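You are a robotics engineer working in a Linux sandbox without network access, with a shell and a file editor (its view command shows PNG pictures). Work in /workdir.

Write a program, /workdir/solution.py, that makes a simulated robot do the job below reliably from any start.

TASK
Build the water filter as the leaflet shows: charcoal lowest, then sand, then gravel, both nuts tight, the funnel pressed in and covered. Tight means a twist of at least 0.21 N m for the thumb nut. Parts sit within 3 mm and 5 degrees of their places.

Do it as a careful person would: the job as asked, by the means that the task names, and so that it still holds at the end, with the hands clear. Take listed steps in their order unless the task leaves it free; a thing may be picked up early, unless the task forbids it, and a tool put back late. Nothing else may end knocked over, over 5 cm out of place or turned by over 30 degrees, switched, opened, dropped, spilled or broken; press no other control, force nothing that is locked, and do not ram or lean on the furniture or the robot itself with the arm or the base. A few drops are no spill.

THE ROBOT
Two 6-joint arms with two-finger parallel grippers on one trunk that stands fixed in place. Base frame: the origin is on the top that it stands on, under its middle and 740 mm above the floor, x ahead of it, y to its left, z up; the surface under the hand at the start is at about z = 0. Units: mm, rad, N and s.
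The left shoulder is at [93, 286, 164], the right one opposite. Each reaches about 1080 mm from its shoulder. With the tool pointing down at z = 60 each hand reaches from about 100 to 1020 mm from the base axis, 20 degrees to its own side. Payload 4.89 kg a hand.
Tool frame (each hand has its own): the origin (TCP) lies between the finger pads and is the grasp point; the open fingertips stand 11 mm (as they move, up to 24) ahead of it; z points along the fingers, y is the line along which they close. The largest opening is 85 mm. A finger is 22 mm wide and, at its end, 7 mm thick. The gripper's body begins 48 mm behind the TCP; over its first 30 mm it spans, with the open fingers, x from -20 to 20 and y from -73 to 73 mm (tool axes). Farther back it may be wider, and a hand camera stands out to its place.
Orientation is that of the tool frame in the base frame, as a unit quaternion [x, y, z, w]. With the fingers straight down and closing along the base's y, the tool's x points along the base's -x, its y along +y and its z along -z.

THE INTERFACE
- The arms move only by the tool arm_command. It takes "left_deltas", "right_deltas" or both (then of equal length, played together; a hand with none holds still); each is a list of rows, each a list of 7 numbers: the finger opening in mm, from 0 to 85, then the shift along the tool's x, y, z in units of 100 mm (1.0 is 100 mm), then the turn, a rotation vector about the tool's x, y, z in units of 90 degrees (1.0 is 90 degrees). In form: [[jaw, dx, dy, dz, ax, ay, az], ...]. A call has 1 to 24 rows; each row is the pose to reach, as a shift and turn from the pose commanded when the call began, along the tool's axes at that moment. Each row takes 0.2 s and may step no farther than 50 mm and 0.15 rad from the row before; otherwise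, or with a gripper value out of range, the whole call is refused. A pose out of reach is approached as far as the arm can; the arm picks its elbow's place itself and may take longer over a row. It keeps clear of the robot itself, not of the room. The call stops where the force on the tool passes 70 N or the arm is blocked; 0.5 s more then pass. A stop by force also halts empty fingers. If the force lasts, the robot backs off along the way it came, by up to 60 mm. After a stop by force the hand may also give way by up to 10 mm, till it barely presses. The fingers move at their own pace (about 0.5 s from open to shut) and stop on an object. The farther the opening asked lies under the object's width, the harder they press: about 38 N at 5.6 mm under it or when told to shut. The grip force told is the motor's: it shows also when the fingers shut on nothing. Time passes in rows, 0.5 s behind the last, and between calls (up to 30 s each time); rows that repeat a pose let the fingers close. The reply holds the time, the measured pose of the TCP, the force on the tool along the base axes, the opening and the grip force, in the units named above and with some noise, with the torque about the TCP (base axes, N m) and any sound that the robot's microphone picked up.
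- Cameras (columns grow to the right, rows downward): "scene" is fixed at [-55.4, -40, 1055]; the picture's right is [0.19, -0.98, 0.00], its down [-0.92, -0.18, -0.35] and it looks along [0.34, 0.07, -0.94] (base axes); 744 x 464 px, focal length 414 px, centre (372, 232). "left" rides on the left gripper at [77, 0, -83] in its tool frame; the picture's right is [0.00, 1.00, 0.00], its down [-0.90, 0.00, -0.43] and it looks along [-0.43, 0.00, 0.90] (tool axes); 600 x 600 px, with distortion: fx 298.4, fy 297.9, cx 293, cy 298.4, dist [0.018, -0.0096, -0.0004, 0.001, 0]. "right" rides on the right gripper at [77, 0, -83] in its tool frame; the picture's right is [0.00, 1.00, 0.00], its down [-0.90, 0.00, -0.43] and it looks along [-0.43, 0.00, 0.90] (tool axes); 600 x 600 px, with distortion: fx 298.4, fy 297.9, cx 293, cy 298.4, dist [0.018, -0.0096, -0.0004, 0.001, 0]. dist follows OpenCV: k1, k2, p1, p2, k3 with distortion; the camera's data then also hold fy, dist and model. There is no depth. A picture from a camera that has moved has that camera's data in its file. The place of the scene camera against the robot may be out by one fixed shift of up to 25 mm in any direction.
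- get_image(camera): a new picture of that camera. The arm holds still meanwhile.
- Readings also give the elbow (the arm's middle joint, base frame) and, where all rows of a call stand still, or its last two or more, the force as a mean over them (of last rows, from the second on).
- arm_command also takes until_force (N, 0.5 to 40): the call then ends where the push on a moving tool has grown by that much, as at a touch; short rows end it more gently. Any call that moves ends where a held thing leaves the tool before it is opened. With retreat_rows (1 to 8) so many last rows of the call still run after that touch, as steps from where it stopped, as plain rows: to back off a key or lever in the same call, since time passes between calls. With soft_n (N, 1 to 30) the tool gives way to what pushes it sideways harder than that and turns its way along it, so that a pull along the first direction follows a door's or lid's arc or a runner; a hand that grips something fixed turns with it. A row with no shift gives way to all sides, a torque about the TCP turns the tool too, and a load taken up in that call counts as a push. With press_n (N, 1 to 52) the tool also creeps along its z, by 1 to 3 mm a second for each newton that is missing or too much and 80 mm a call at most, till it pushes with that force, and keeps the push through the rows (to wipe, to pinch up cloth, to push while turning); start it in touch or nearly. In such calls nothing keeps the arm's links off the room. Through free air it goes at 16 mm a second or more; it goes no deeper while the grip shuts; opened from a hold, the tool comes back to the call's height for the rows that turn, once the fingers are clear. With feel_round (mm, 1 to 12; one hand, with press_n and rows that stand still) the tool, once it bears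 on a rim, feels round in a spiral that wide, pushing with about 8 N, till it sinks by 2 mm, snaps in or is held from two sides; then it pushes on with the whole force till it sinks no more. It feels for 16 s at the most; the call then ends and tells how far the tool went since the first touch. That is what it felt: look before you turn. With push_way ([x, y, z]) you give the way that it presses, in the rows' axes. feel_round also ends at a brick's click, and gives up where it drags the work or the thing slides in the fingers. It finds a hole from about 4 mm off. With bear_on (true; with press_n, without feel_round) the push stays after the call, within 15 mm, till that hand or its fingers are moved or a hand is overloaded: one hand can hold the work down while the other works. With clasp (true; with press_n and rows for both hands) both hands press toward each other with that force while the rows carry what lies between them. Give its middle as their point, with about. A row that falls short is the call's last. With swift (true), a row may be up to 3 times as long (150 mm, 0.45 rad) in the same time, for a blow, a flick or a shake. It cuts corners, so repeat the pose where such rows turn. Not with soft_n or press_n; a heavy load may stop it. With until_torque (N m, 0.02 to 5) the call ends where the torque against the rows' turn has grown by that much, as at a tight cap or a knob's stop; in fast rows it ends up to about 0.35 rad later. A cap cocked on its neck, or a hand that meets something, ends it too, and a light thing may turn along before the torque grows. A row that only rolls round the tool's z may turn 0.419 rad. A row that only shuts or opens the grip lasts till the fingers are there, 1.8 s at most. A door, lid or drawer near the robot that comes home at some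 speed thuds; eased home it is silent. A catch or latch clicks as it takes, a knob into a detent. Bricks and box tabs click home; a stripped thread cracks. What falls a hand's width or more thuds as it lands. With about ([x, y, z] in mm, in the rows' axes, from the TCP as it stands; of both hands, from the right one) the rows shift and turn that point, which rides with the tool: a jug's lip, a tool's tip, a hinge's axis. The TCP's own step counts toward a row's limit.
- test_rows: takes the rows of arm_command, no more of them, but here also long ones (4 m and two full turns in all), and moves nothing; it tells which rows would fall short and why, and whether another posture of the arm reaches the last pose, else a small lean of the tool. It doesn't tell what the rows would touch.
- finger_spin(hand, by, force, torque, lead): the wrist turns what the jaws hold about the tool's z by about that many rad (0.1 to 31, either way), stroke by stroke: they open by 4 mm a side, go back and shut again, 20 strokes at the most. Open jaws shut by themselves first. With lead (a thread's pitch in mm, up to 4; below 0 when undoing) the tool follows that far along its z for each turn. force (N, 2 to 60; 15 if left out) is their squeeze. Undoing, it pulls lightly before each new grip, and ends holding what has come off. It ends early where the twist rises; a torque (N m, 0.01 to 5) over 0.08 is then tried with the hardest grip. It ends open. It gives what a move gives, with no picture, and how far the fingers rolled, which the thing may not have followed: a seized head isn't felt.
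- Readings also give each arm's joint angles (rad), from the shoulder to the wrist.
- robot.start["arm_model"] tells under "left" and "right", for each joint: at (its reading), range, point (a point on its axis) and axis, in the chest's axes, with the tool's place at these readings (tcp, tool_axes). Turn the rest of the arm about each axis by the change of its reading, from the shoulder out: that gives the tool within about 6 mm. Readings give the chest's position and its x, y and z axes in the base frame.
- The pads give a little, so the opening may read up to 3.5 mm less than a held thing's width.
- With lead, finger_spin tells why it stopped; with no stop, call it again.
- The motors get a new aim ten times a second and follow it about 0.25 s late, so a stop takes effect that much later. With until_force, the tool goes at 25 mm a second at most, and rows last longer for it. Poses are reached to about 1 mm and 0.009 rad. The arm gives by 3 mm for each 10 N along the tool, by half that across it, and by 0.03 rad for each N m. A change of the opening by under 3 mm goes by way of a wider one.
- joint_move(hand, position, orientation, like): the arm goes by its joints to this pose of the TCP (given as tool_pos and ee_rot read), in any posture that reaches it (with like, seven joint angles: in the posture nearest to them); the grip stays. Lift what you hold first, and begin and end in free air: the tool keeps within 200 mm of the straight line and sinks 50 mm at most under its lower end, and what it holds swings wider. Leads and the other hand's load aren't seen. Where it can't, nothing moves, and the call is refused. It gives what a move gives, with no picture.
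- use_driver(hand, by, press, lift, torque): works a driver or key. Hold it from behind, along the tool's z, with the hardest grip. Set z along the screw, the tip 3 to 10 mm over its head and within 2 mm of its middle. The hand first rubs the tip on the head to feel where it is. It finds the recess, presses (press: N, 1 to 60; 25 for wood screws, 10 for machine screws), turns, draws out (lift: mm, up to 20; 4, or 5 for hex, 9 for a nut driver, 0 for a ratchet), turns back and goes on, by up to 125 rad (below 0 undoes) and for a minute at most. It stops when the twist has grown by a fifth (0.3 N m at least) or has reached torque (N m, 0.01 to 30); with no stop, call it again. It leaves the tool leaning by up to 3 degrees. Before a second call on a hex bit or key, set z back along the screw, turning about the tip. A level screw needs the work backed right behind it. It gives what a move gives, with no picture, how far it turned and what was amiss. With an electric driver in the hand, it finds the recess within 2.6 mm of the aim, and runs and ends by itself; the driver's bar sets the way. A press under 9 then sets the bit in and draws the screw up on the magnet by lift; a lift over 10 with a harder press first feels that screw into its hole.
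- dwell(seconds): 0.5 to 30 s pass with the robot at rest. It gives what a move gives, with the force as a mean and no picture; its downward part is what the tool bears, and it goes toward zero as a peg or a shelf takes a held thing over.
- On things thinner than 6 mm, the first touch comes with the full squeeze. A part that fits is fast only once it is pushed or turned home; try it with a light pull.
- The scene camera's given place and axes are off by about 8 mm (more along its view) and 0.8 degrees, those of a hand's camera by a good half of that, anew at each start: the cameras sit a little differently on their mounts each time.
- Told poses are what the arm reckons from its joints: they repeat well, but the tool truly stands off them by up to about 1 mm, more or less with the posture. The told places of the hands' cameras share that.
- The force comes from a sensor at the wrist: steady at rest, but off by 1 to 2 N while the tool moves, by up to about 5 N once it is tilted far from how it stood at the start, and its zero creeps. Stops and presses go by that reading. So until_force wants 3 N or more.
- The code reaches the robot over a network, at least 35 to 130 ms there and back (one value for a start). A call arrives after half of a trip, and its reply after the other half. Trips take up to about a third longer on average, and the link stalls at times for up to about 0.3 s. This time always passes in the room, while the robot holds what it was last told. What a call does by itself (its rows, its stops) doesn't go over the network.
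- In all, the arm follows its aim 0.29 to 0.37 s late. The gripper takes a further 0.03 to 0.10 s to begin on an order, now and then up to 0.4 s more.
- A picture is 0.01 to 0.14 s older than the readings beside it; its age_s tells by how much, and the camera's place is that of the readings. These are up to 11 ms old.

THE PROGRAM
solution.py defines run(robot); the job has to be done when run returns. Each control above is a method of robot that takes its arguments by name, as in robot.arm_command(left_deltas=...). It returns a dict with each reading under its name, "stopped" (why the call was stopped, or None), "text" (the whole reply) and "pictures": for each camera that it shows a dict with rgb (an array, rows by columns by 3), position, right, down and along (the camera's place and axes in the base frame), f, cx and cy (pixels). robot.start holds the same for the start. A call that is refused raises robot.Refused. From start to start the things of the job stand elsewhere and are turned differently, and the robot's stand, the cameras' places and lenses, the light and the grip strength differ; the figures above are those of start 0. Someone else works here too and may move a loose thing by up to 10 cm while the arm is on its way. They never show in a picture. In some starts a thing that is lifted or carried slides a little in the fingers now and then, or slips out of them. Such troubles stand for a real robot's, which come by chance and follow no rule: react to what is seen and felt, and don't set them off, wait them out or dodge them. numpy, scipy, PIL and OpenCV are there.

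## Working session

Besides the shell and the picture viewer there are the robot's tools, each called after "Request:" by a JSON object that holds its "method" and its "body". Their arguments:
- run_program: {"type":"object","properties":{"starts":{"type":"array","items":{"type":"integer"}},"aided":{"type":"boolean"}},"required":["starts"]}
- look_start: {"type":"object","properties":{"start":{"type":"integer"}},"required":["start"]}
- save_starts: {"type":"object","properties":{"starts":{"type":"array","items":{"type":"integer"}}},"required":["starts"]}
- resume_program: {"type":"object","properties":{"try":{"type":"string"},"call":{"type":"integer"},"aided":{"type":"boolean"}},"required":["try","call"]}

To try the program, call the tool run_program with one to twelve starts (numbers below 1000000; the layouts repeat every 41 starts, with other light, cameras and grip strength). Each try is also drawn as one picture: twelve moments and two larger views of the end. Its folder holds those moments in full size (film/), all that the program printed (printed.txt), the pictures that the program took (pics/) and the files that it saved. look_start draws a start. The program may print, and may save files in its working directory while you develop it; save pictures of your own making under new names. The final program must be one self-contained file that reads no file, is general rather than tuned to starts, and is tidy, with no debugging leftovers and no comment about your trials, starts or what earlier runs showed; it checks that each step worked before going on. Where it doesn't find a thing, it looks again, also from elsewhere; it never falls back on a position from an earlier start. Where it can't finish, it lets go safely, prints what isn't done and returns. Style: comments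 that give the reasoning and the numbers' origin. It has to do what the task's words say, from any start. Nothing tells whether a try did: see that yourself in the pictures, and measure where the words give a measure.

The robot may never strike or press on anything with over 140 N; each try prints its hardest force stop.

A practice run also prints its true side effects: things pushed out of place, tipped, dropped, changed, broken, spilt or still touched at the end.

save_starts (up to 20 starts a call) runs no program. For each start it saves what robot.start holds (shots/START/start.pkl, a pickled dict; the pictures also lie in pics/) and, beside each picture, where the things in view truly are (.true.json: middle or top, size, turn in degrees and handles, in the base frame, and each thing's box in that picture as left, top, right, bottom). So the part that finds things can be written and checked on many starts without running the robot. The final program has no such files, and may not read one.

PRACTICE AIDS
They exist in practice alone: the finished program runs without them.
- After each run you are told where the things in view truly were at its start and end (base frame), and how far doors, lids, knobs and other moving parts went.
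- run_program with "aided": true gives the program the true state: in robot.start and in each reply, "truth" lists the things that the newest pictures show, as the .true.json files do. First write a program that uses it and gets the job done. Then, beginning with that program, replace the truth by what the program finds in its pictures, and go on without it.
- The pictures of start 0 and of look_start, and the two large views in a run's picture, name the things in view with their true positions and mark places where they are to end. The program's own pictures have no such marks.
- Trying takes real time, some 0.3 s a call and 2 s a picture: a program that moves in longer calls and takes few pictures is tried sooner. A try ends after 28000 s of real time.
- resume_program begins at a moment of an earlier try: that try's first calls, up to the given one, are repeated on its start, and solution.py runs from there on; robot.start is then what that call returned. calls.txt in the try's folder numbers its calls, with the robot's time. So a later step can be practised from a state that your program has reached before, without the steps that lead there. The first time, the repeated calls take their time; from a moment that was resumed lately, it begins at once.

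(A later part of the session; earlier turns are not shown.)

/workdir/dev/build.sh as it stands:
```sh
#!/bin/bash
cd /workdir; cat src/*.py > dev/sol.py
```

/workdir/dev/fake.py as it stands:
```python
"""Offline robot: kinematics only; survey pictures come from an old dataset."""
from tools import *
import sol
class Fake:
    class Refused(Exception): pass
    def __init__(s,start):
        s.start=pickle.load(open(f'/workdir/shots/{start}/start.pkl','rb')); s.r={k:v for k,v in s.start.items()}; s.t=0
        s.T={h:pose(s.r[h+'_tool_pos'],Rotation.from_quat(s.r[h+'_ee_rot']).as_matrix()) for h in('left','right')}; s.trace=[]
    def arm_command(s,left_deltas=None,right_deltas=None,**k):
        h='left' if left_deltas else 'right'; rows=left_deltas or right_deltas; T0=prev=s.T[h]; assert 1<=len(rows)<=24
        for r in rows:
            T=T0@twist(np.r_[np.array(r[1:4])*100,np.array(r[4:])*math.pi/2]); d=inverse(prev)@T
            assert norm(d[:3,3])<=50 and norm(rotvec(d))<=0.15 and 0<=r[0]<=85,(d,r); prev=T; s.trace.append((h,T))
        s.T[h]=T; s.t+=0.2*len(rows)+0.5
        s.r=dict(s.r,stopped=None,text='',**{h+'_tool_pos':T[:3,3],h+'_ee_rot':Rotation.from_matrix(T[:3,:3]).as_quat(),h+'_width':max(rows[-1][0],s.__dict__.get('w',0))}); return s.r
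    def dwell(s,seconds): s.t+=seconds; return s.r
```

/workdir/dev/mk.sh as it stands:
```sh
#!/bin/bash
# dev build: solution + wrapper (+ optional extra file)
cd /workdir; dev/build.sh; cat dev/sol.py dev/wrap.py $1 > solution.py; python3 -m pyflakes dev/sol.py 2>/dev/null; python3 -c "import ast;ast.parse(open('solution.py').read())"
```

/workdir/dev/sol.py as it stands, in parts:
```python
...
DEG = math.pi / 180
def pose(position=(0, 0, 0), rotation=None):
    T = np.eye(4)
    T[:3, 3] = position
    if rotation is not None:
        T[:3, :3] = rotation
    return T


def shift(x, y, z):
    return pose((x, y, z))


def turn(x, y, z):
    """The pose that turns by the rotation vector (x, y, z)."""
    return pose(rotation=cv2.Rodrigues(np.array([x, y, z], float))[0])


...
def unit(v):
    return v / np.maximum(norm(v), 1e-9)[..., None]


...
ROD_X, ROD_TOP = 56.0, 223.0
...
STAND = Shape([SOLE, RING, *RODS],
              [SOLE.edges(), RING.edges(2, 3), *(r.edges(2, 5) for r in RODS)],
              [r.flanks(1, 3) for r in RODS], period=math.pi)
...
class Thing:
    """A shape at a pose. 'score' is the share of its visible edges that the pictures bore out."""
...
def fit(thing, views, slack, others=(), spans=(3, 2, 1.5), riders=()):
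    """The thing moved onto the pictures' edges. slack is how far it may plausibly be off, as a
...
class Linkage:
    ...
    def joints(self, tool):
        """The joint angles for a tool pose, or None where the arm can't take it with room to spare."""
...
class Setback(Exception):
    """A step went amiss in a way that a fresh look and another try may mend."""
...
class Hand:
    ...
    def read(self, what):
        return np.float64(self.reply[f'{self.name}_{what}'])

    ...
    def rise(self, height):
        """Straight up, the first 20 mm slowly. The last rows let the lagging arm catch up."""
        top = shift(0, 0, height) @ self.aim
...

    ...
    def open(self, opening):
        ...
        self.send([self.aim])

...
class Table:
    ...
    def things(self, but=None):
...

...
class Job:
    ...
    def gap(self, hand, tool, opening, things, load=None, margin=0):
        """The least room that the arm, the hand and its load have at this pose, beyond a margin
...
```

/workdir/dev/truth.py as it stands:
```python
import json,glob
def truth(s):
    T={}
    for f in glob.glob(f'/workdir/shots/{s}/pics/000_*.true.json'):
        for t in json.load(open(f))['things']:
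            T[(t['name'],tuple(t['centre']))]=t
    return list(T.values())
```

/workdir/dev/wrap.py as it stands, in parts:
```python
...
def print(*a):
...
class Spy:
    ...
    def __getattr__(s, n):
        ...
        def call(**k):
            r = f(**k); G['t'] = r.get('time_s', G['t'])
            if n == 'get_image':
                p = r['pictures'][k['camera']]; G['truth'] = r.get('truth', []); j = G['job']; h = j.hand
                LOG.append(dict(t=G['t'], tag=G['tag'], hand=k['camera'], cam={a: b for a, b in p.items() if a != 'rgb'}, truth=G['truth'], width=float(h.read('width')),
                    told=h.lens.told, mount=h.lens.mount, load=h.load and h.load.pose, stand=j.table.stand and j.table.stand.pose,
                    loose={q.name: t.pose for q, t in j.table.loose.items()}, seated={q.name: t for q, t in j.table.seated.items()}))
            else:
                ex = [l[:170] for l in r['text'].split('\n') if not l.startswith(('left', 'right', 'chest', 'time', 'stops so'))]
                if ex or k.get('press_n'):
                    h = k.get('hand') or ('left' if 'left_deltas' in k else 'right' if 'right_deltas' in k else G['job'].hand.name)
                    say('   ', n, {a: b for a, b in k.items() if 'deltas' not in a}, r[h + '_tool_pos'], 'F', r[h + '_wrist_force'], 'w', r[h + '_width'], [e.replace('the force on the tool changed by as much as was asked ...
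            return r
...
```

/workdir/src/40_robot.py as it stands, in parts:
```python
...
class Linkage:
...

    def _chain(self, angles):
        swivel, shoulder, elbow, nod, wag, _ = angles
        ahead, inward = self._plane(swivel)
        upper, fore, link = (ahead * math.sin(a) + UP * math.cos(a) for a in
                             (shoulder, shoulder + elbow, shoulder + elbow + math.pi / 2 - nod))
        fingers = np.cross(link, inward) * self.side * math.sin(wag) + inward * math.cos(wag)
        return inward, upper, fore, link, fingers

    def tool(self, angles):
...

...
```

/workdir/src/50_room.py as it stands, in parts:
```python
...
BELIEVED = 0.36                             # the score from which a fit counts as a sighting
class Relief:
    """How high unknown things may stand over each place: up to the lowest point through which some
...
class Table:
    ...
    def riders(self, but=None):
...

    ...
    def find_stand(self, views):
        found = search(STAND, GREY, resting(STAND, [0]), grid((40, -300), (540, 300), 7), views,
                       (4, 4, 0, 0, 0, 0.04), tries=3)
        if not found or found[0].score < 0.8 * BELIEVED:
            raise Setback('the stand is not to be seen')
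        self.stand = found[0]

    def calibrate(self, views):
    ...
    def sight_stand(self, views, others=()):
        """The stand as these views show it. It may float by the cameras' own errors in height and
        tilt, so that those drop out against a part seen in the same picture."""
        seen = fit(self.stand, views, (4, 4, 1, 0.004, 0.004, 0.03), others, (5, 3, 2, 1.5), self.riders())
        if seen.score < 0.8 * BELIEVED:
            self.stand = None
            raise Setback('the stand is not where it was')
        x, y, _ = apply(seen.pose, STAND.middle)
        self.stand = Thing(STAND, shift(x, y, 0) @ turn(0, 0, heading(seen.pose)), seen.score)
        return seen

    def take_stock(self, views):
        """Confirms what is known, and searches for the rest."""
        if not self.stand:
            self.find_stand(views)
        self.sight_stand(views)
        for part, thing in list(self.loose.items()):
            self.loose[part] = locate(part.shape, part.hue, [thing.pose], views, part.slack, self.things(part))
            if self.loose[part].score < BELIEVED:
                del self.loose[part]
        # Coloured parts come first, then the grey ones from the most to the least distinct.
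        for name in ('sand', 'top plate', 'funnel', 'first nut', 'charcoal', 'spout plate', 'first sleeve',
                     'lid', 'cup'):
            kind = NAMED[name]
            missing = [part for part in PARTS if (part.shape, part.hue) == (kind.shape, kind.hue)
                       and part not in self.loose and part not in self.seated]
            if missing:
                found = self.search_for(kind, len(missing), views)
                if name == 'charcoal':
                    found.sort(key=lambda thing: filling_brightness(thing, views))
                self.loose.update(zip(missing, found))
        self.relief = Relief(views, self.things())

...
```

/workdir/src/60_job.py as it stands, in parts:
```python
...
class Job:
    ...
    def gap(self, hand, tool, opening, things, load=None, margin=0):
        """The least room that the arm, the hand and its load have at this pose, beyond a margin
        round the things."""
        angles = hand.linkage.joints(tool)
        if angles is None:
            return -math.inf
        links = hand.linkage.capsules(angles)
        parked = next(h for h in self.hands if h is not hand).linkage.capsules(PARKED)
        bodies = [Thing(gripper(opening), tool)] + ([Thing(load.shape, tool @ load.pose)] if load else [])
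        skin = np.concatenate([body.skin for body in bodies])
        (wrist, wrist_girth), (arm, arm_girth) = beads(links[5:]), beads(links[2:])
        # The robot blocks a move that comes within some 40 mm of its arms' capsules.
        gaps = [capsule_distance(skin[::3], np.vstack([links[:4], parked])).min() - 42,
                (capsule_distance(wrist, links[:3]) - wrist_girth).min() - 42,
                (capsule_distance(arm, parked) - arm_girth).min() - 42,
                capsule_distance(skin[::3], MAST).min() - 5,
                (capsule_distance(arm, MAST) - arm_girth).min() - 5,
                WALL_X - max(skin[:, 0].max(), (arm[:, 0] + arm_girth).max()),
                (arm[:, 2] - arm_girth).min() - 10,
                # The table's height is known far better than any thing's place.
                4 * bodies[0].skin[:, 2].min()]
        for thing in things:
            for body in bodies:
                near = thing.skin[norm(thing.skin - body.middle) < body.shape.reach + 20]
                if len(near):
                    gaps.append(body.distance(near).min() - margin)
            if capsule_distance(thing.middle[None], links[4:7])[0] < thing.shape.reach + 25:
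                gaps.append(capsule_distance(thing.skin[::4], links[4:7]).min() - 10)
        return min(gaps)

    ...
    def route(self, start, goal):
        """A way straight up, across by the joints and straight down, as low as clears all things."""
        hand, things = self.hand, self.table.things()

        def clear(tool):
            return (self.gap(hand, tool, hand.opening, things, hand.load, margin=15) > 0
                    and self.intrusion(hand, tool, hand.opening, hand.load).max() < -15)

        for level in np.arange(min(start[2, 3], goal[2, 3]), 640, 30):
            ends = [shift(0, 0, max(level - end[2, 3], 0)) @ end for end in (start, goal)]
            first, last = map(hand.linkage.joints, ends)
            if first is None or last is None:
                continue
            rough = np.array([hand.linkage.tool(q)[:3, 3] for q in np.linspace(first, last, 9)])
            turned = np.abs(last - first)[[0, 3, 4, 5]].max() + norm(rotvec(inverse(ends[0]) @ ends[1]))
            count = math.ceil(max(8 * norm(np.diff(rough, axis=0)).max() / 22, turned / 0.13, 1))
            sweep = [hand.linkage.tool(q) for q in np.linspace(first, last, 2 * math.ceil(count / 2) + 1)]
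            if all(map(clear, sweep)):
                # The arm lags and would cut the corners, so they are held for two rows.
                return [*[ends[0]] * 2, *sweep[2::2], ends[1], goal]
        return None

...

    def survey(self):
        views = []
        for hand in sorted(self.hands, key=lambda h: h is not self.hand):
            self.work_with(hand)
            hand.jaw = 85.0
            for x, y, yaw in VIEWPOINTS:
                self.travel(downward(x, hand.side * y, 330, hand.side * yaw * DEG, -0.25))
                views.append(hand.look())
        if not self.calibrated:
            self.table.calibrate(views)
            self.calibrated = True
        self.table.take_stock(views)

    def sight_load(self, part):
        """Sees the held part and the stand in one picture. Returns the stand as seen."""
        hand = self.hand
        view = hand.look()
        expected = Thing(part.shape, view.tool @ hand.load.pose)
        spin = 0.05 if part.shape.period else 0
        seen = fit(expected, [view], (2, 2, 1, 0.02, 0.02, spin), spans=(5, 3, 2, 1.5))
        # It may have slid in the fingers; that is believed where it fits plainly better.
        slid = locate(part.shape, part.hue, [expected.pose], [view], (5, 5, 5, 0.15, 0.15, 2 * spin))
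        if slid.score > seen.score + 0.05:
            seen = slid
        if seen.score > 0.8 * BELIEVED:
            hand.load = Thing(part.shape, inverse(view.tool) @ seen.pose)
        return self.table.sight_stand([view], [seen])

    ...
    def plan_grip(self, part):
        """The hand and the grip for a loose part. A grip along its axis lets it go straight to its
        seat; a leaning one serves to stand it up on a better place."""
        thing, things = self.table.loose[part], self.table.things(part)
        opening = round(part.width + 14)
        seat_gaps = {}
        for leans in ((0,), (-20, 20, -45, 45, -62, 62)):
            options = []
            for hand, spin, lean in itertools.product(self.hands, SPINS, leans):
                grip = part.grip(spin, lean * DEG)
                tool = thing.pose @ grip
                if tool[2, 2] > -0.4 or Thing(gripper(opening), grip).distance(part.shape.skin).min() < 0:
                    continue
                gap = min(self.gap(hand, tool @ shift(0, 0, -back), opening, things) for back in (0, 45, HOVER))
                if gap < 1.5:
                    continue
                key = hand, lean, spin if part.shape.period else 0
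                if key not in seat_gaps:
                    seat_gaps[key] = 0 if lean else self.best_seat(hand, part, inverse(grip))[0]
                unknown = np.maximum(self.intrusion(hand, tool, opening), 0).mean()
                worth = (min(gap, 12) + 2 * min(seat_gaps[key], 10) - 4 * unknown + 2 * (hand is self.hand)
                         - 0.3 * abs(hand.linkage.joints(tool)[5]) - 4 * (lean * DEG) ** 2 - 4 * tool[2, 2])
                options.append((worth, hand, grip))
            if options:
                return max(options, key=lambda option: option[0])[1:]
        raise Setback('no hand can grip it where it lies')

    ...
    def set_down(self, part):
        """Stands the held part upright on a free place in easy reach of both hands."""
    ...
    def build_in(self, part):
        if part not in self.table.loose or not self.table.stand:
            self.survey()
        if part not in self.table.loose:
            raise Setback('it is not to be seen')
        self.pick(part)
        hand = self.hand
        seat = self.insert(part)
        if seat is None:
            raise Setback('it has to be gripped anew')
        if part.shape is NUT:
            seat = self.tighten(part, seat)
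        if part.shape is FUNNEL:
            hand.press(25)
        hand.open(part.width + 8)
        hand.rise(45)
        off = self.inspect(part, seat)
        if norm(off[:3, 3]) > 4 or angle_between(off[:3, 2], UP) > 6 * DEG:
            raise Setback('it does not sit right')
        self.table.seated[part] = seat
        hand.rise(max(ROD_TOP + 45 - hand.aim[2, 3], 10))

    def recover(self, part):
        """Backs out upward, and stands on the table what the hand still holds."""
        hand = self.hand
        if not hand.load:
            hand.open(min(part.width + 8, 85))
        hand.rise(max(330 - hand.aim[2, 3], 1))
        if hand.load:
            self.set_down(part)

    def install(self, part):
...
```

```bash
cd /workdir; sed -i 's/^S.fit=/S.anneal=lambda shape,hue,poses,*a:poses[0]; S.hue_share=lambda *a:1; S.fit=/; s/print(open(.log.txt.).read()\[-2500:\])/print(open("log.txt").read()[-300:])/' dev/smoke.py; sed -i "s/if not l.startswith(('left'/if l and not l.startswith(('left'/" dev/wrap.py; dev/mk.sh; python3 dev/smoke.py 0
```

```text
428 funnel: it has to be gripped anew
431 funnel: no free way
432 funnel: no free way
433 funnel: no free way
434 funnel: no free way
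435 funnel: no free way
435 Not done: funnel, lid
435 CRASH Setback('no free way')
r/solution.py", line 1170, in park
    self.travel(self.hand.linkage.tool(PARKED))
    ~~~~~~~~~~~^^^^^^^^^^^^^^^^^^^^^^^^^^^^^^^^
  File "/workdir/solution.py", line 1165, in travel
    raise Setback('no free way')
solution.Setback: no free way

 435.1 PRINT CRASH Setback('no free way')
 435.1 end
```

```bash
cd /workdir; grep -n -A14 "pick:funnel" /tmp/log.txt | head -30; cat >> dev/smoke.py <<'E'
J=S.G['job']; h=J.hand; print(h.name,h.aim.round(2),h.linkage.joints(h.aim))
for z in range(0,400,50):
    T=shift(0,0,z-h.aim[2,3]+50)@h.aim; print(z+50,h.linkage.joints(T),J.gap(h,T,58,J.table.things(),h.load))
E
python3 dev/smoke.py 0 | tail -13
```

```text
136: 416.4 pick:funnel pic 52
137- 416.4    grip right spin -75 lean 62 cpu 0.7
138- 420.5      hover funnel 0.60 at [270.2 372.5  22.5] tilt 61.7
139- 427.1      shut 58.0 0.1 [273.  386.5  40.6] F [0. 0. 0.]
140- 428.4 insert:funnel pic 53
141- 428.4 PRINT funnel: it has to be gripped anew
142- 428.4 recover:funnel pic 53
143- 430.7 set_down:funnel pic 53
144- 430.7    route None to [281.9  54.7  97. ] cpu 0.0
145- 430.7    route None to [ 350. -200.  420.] cpu 0.0
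146- 430.7    route 420 to [281.9  54.7  97. ] cpu 0.3
147- 430.7 PRINT funnel: no free way
148- 430.7 recover:funnel pic 53
149- 431.8 set_down:funnel pic 53
150- 431.8    route None to [281.9  54.7  97. ] cpu 0.0

right [[  0.   -1.   -0.2 273. ]
 [ -1.   -0.    0.  386.5]
 [ -0.    0.2  -1.  334. ]
 [  0.    0.    0.    1. ]] None
50 [ 1.1  1.   0.9  1.8  1.4 -0.5] 46.93982328641462
100 [ 1.1  1.   0.8  1.7  1.4 -0.5] 44.16287033781924
150 [ 1.1  0.9  0.7  1.6  1.4 -0.5] 42.118894892545086
200 [ 1.1  0.9  0.6  1.4  1.4 -0.5] 29.92682797636229
250 [ 1.1  1.   0.4  1.3  1.4 -0.5] 12.1605644487841
300 None -inf
350 None -inf
400 None -inf
```

```bash
cd /workdir; python3 - <<'E'
p='src/60_job.py'; s=open(p).read()
s=s.replace('''        for level in np.arange(min(start[2, 3], goal[2, 3]), 640, 30):
            ends = [shift(0, 0, max(level - end[2, 3], 0)) @ end for end in (start, goal)]
            first, last = map(hand.linkage.joints, ends)
            if first is None or last is None:
                continue
''','''        for level in np.arange(min(start[2, 3], goal[2, 3]), 640, 30):
            ends = [hand.linkage.raised(end, level) for end in (start, goal)]
            first, last = map(hand.linkage.joints, ends)
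            if first is None or last is None:
                continue
''')
s=s.replace('''        """Backs out upward, and stands on the table what the hand still holds."""
        hand = self.hand
        if not hand.load:
            hand.open(min(part.width + 8, 85))
        hand.rise(max(330 - hand.aim[2, 3], 1))
        if hand.load:
            self.set_down(part)
''','''        """Frees the hand: what it still holds is stood on the table."""
        if self.hand.load:
            self.set_down(part)
        else:
            self.hand.open(part.width + 8)
''')
s=s.replace('''        hand.rise(max(ROD_TOP + 45 - hand.aim[2, 3], 10))
''','')
s=s.replace('''    def survey(self):
        views = []
''','''    def survey(self):
        views = []
        self.table.relief = Relief()
''')
s=s.replace('''                worth = (min(gap, 12) + 2 * min(seat_gaps[key], 10) - 4 * unknown + 2 * (hand is self.hand)
                         - 0.3 * abs(hand.linkage.joints(tool)[5]) - 4 * (lean * DEG) ** 2 - 4 * tool[2, 2])
''','''                angles = hand.linkage.joints(tool)
                worth = (min(gap, 12) + 2 * min(seat_gaps[key], 10) - 4 * unknown + 2 * (hand is self.hand)
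                         - 0.3 * abs(angles[5]) - 10 * max(1.2 - angles[2], 0)
                         - 4 * (lean * DEG) ** 2 - 4 * tool[2, 2])
''')
s=s.replace("if part not in self.table.loose or not self.table.stand:","if part not in self.table.loose:")
open(p,'w').write(s)
p='src/40_robot.py'; s=open(p).read()
s=s.replace('''    def _chain(self''','''    def raised(self, tool, level):
        """The tool lifted to a level, and drawn toward the arm's base if it can't reach so high."""
        lifted = shift(0, 0, max(level - tool[2, 3], 0)) @ tool
        inward = unit((self.base - tool[:3, 3]) * (1, 1, 0))
        poses = (pose(inward * pull) @ lifted for pull in range(0, 300, 20))
        return next((p for p in poses if self.joints(p) is not None), lifted)

    def _chain(self''')
open(p,'w').write(s)
p='src/50_room.py'; s=open(p).read()
s=s.replace('''        seen = fit(self.stand, views, (4, 4, 1, 0.004, 0.004, 0.03), others, (5, 3, 2, 1.5), self.riders())
        if seen.score < 0.8 * BELIEVED:
            self.stand = None
            raise Setback('the stand is not where it was')
''','''        def fitted():
            return fit(self.stand, views, (4, 4, 1, 0.004, 0.004, 0.03), others, (5, 3, 2, 1.5), self.riders())

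        seen = fitted()
        if seen.score < BELIEVED:
            self.find_stand(views)
            seen = fitted()
''')
s=s.replace('''        if not self.stand:
            self.find_stand(views)
        self.sight_stand(views)
''','''        self.sight_stand(views)
''')
s=s.replace('''        self.stand = found[0]
''','''        # The stand looks the same from both ends; it keeps the end from which its seats count.
        flipped = self.stand and found[0].pose[:3, 0] @ self.stand.pose[:3, 0] < 0
        self.stand = Thing(STAND, found[0].pose @ turn(0, 0, math.pi if flipped else 0))
''')
open(p,'w').write(s)
E
dev/mk.sh; sed -i '/^J=S.G/,$d' dev/smoke.py; python3 dev/smoke.py 0 | head -20;  grep -A24 "pick:funnel" /tmp/log.txt | head -30
```

```text
428 funnel: it has to be gripped anew
    stand 0.60 at [358.8 -70.  111.5] tilt 0.0
 502.3      load lid 0.00 at [358.8 -70.  279.3] tilt 0.0 in hand [ 0. -0.  0.] lean 0.0
 509.6 inspect:lid pic 60
 509.6      stand 0.60 at [358.8 -70.  111.5] tilt 0.0
 509.6      off [0. 0. 0.] 0.0 lid 0.00 at [358.8 -70.  263.3] tilt 0.0
 518.6 end

 405.4 pick:funnel pic 52
 405.4    grip left spin -60 lean 45 cpu 0.7
 420.2      hover funnel 0.60 at [270.2 372.5  22.5] tilt 61.7
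 426.8      shut 58.0 0.0 [274.8 389.7  39.6] F [0. 0. 0.]
 428.1 insert:funnel pic 53
 428.1 PRINT funnel: it has to be gripped anew
 428.1 recover:funnel pic 53
 428.1 set_down:funnel pic 53
 428.1    route 255 to [282.7  51.9  99.5] cpu 0.3
 443.7 pick:funnel pic 53
 443.7    grip left spin -90 lean 0 cpu 0.9
 446.8      hover funnel 0.60 at [290.  50.  26.] tilt 0.0
 453.4      shut 58.0 0.0 [290.   50.   52.7] F [0. 0. 0.]
 454.7 insert:funnel pic 54
 454.7    route 304 to [358.8 -70.  303.7] cpu 0.1
 457.4      stand 0.60 at [358.8 -70.  111.5] tilt 0.0
 457.4      load funnel 0.00 at [358.8 -70.  277. ] tilt 0.0 in hand [-0.  0. -0.] lean 0.0
 460.0      stand 0.60 at [358.8 -70.  111.5] tilt 0.0
 460.0      load funnel 0.00 at [358.8 -70.  248.8] tilt 0.0 in hand [-0.  0. -0.] lean 0.0
 467.4     arm_command {'press_n': 25} [358.8 -70.  254.5] F [0.0, 0.0, 0.0] w 58 []
 470.7 inspect:funnel pic 56
 470.7      stand 0.60 at [358.8 -70.  111.5] tilt 0.0
 470.7      off [0. 0. 0.] 0.0 funnel 0.00 at [358.8 -70.  231.8] tilt 0.0
 470.7 pick:lid pic 57
 470.7    grip right spin 15 lean 0 cpu 0.4
 489.1      hover lid 0.60 at [ 272.4 -237.2   12.8] tilt 0.0
 495.7      shut 16.0 0.1 [ 272.4 -237.2   37.6] F [0. 0. 0.]
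 497.0 insert:lid pic 58
 497.0    route 324 to [358.8 -70.  324.1] cpu 0.2
 500.1      stand 0.60 at [358.8 -70.  111.5] tilt 0.0
```

```bash
cd /workdir; sed -i 's/hand.load = Thing(part.shape, inverse(view.tool) @ seen.pose)/hand.load = Thing(part.shape, inverse(view.tool) @ seen.pose, seen.score)/' src/60_job.py; dev/mk.sh
```

```text
(no output)
```

Request:
{"method": "run_program", "body": {"starts": [0,2,22], "aided": true}}

```text
start 0: the program ran to its end; ended at 770 s after 384 calls; force stops 0; side effects: none; picture: runs/013_start0/film.png
truly, at the start (base frame, mm): filter stand middle [360.0, -70.0, 111.0], turned 9.0 degrees; steel cup middle [106.0, -199.0, 26.0], turned 48.0 degrees; spacer sleeve middle [398.0, 300.0, 59.0], turned -91.0 degrees; spacer sleeve middle [397.0, 250.0, 59.0], turned -91.0 degrees; spout plate middle [369.0, 432.0, 12.0], turned -7.0 degrees; top plate middle [352.0, 50.0, 10.0], turned -174.0 degrees; charcoal cartridge middle [131.0, -50.0, 22.0], turned 39.0 degrees; sand cartridge middle [125.0, 43.0, 22.0], turned -179.0 degrees; gravel cartridge middle [220.0, -142.0, 22.0], turned -23.0 degrees; funnel lid middle [273.0, -237.0, 14.0], turned -163.0 degrees; thumb nut middle [207.0, -56.0, 8.0], turned -70.0 degrees; thumb nut middle [381.0, -254.0, 8.0], turned -178.0 degrees; funnel middle [272.0, 372.0, 22.0], turned 64.0 degrees; leaflet middle [564.0, -10.0, 133.0], turned -90.0 degrees; red fuse middle [347.0, -390.0, 23.0], turned -90.0 degrees
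truly, at the end (base frame, mm): filter stand middle [360.0, -70.0, 111.0], turned 9.0 degrees; steel cup middle [359.0, -71.0, 38.0], turned 88.0 degrees; spacer sleeve middle [187.0, 66.0, 9.0], turned 130.0 degrees; spacer sleeve middle [414.0, -61.0, 142.0], turned -66.0 degrees; spout plate middle [359.0, -70.0, 83.0], turned 9.0 degrees; top plate middle [352.0, 50.0, 10.0], turned -174.0 degrees; charcoal cartridge middle [360.0, -70.0, 110.0], turned 37.0 degrees; sand cartridge middle [360.0, -70.0, 146.0], turned -155.0 degrees; gravel cartridge middle [361.0, -70.0, 182.0], turned 2.0 degrees; funnel lid middle [273.0, -237.0, 14.0], turned -163.0 degrees; thumb nut middle [207.0, -56.0, 8.0], turned -70.0 degrees; thumb nut middle [381.0, -254.0, 8.0], turned -178.0 degrees; funnel middle [272.0, 372.0, 22.0], turned 64.0 degrees
274 spout plate: it will not go into its seat
393 sand: it is not where it was
603 second sleeve: it has moved a little
613 second sleeve: it has moved a little
652 second sleeve: stopped in row 8 (left hand): it sank and bears again, or is held from two sides; the commanded pose is now the measured one
671 second sleeve: it has moved a little
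676 second sleeve: it is not where it was
748 second sleeve: no hand can grip it where it lies
748 Not done: second sleeve, top plate, first nut, second nut, funnel, lid

start 2: the program ran to its end; ended at 540 s after 266 calls; force stops 0; side effects: none; picture: runs/013_start2/film.png
truly, at the start (base frame, mm): filter stand middle [325.0, 17.0, 111.0], turned 90.0 degrees; steel cup middle [180.0, -6.0, 26.0], turned -77.0 degrees; spacer sleeve middle [465.0, 313.0, 59.0], turned -90.0 degrees; spacer sleeve middle [465.0, 263.0, 59.0], turned -90.0 degrees; spout plate middle [355.0, 397.0, 12.0], turned -44.0 degrees; top plate middle [182.0, 262.0, 10.0], turned -70.0 degrees; charcoal cartridge middle [437.0, 68.0, 22.0], turned -54.0 degrees; sand cartridge middle [445.0, -68.0, 22.0], turned -162.0 degrees; gravel cartridge middle [329.0, -177.0, 22.0], turned -176.0 degrees; funnel lid middle [408.0, -257.0, 14.0], turned -176.0 degrees; thumb nut middle [416.0, -179.0, 8.0], turned -168.0 degrees; thumb nut middle [275.0, -270.0, 8.0], turned 50.0 degrees; funnel middle [376.0, 234.0, 31.0], turned -2.0 degrees; leaflet middle [614.0, -10.0, 133.0], turned -90.0 degrees; parts holder middle [381.0, 243.0, 14.0], turned -90.0 degrees
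truly, at the end (base frame, mm): filter stand middle [324.0, 19.0, 111.0], turned 90.0 degrees; steel cup middle [323.0, 19.0, 38.0], turned -92.0 degrees; spacer sleeve middle [465.0, 313.0, 59.0], turned -90.0 degrees; spacer sleeve middle [325.0, 75.0, 142.0], turned -110.0 degrees; spout plate middle [324.0, 19.0, 83.0], turned -90.0 degrees; top plate middle [182.0, 262.0, 10.0], turned -70.0 degrees; charcoal cartridge middle [323.0, 19.0, 110.0], turned -69.0 degrees; sand cartridge middle [322.0, 19.0, 146.0], turned -163.0 degrees; gravel cartridge middle [322.0, 19.0, 182.0], turned -162.0 degrees; funnel lid middle [408.0, -257.0, 14.0], turned -176.0 degrees; thumb nut middle [416.0, -179.0, 8.0], turned -168.0 degrees; thumb nut middle [275.0, -270.0, 8.0], turned 50.0 degrees; funnel middle [376.0, 234.0, 31.0], turned -2.0 degrees
130 cup: it has moved a little
135 cup: it has moved a little
141 cup: it has moved a little
146 cup: it has moved a little
431 second sleeve: it is not where it was
514 second sleeve: no hand can grip it where it lies
529 second sleeve: no hand can grip it where it lies
530 second sleeve: no hand can grip it where it lies
532 second sleeve: no hand can grip it where it lies
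533 second sleeve: no hand can grip it where it lies
533 Not done: second sleeve, top plate, first nut, second nut, funnel, lid

start 22: the program ran to its end; ended at 1310 s after 501 calls; force stops 0; side effects: none; picture: runs/013_start22/film.png
truly, at the start (base frame, mm): filter stand middle [272.0, -39.0, 111.0], turned 82.0 degrees; steel cup middle [292.0, -270.0, 26.0], turned -5.0 degrees; spacer sleeve middle [291.0, 316.0, 59.0], turned -72.0 degrees; spacer sleeve middle [307.0, 269.0, 59.0], turned -72.0 degrees; spout plate middle [124.0, 183.0, 18.0], turned 111.0 degrees; top plate middle [237.0, 224.0, 27.0], turned -72.0 degrees; charcoal cartridge middle [152.0, -252.0, 22.0], turned 172.0 degrees; sand cartridge middle [136.0, -106.0, 22.0], turned 105.0 degrees; gravel cartridge middle [391.0, -30.0, 22.0], turned 111.0 degrees; funnel lid middle [377.0, -302.0, 14.0], turned -74.0 degrees; thumb nut middle [503.0, -272.0, 8.0], turned -101.0 degrees; thumb nut middle [63.0, -93.0, 8.0], turned 6.0 degrees; funnel middle [333.0, -173.0, 26.0], turned 83.0 degrees; leaflet middle [549.0, -13.0, 133.0], turned -92.0 degrees; leaflet middle [567.0, -728.0, 133.0], turned -91.0 degrees; blue fuse middle [347.0, -476.0, 23.0], turned -90.0 degrees
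truly, at the end (base frame, mm): filter stand middle [271.0, -39.0, 111.0], turned 82.0 degrees; steel cup middle [271.0, -39.0, 38.0], turned 31.0 degrees; spacer sleeve middle [279.0, 17.0, 142.0], turned -108.0 degrees; spacer sleeve middle [263.0, -94.0, 142.0], turned -90.0 degrees; spout plate middle [271.0, -39.0, 83.0], turned 82.0 degrees; top plate middle [271.0, -39.0, 206.0], turned -98.0 degrees; charcoal cartridge middle [271.0, -39.0, 109.0], turned -166.0 degrees; sand cartridge middle [271.0, -39.0, 145.0], turned 112.0 degrees; gravel cartridge middle [271.0, -39.0, 181.0], turned 88.0 degrees; funnel lid middle [270.0, -38.0, 264.0], turned -37.0 degrees; thumb nut middle [279.0, 16.0, 212.0], turned 178.0 degrees; thumb nut middle [263.0, -94.0, 212.0], turned 147.0 degrees; funnel middle [271.0, -39.0, 232.0], turned 104.0 degrees
286 spout plate: it will not go into its seat
293 spout plate: it left the fingers
415 spout plate: it left the fingers
727 second sleeve: it has moved a little
```

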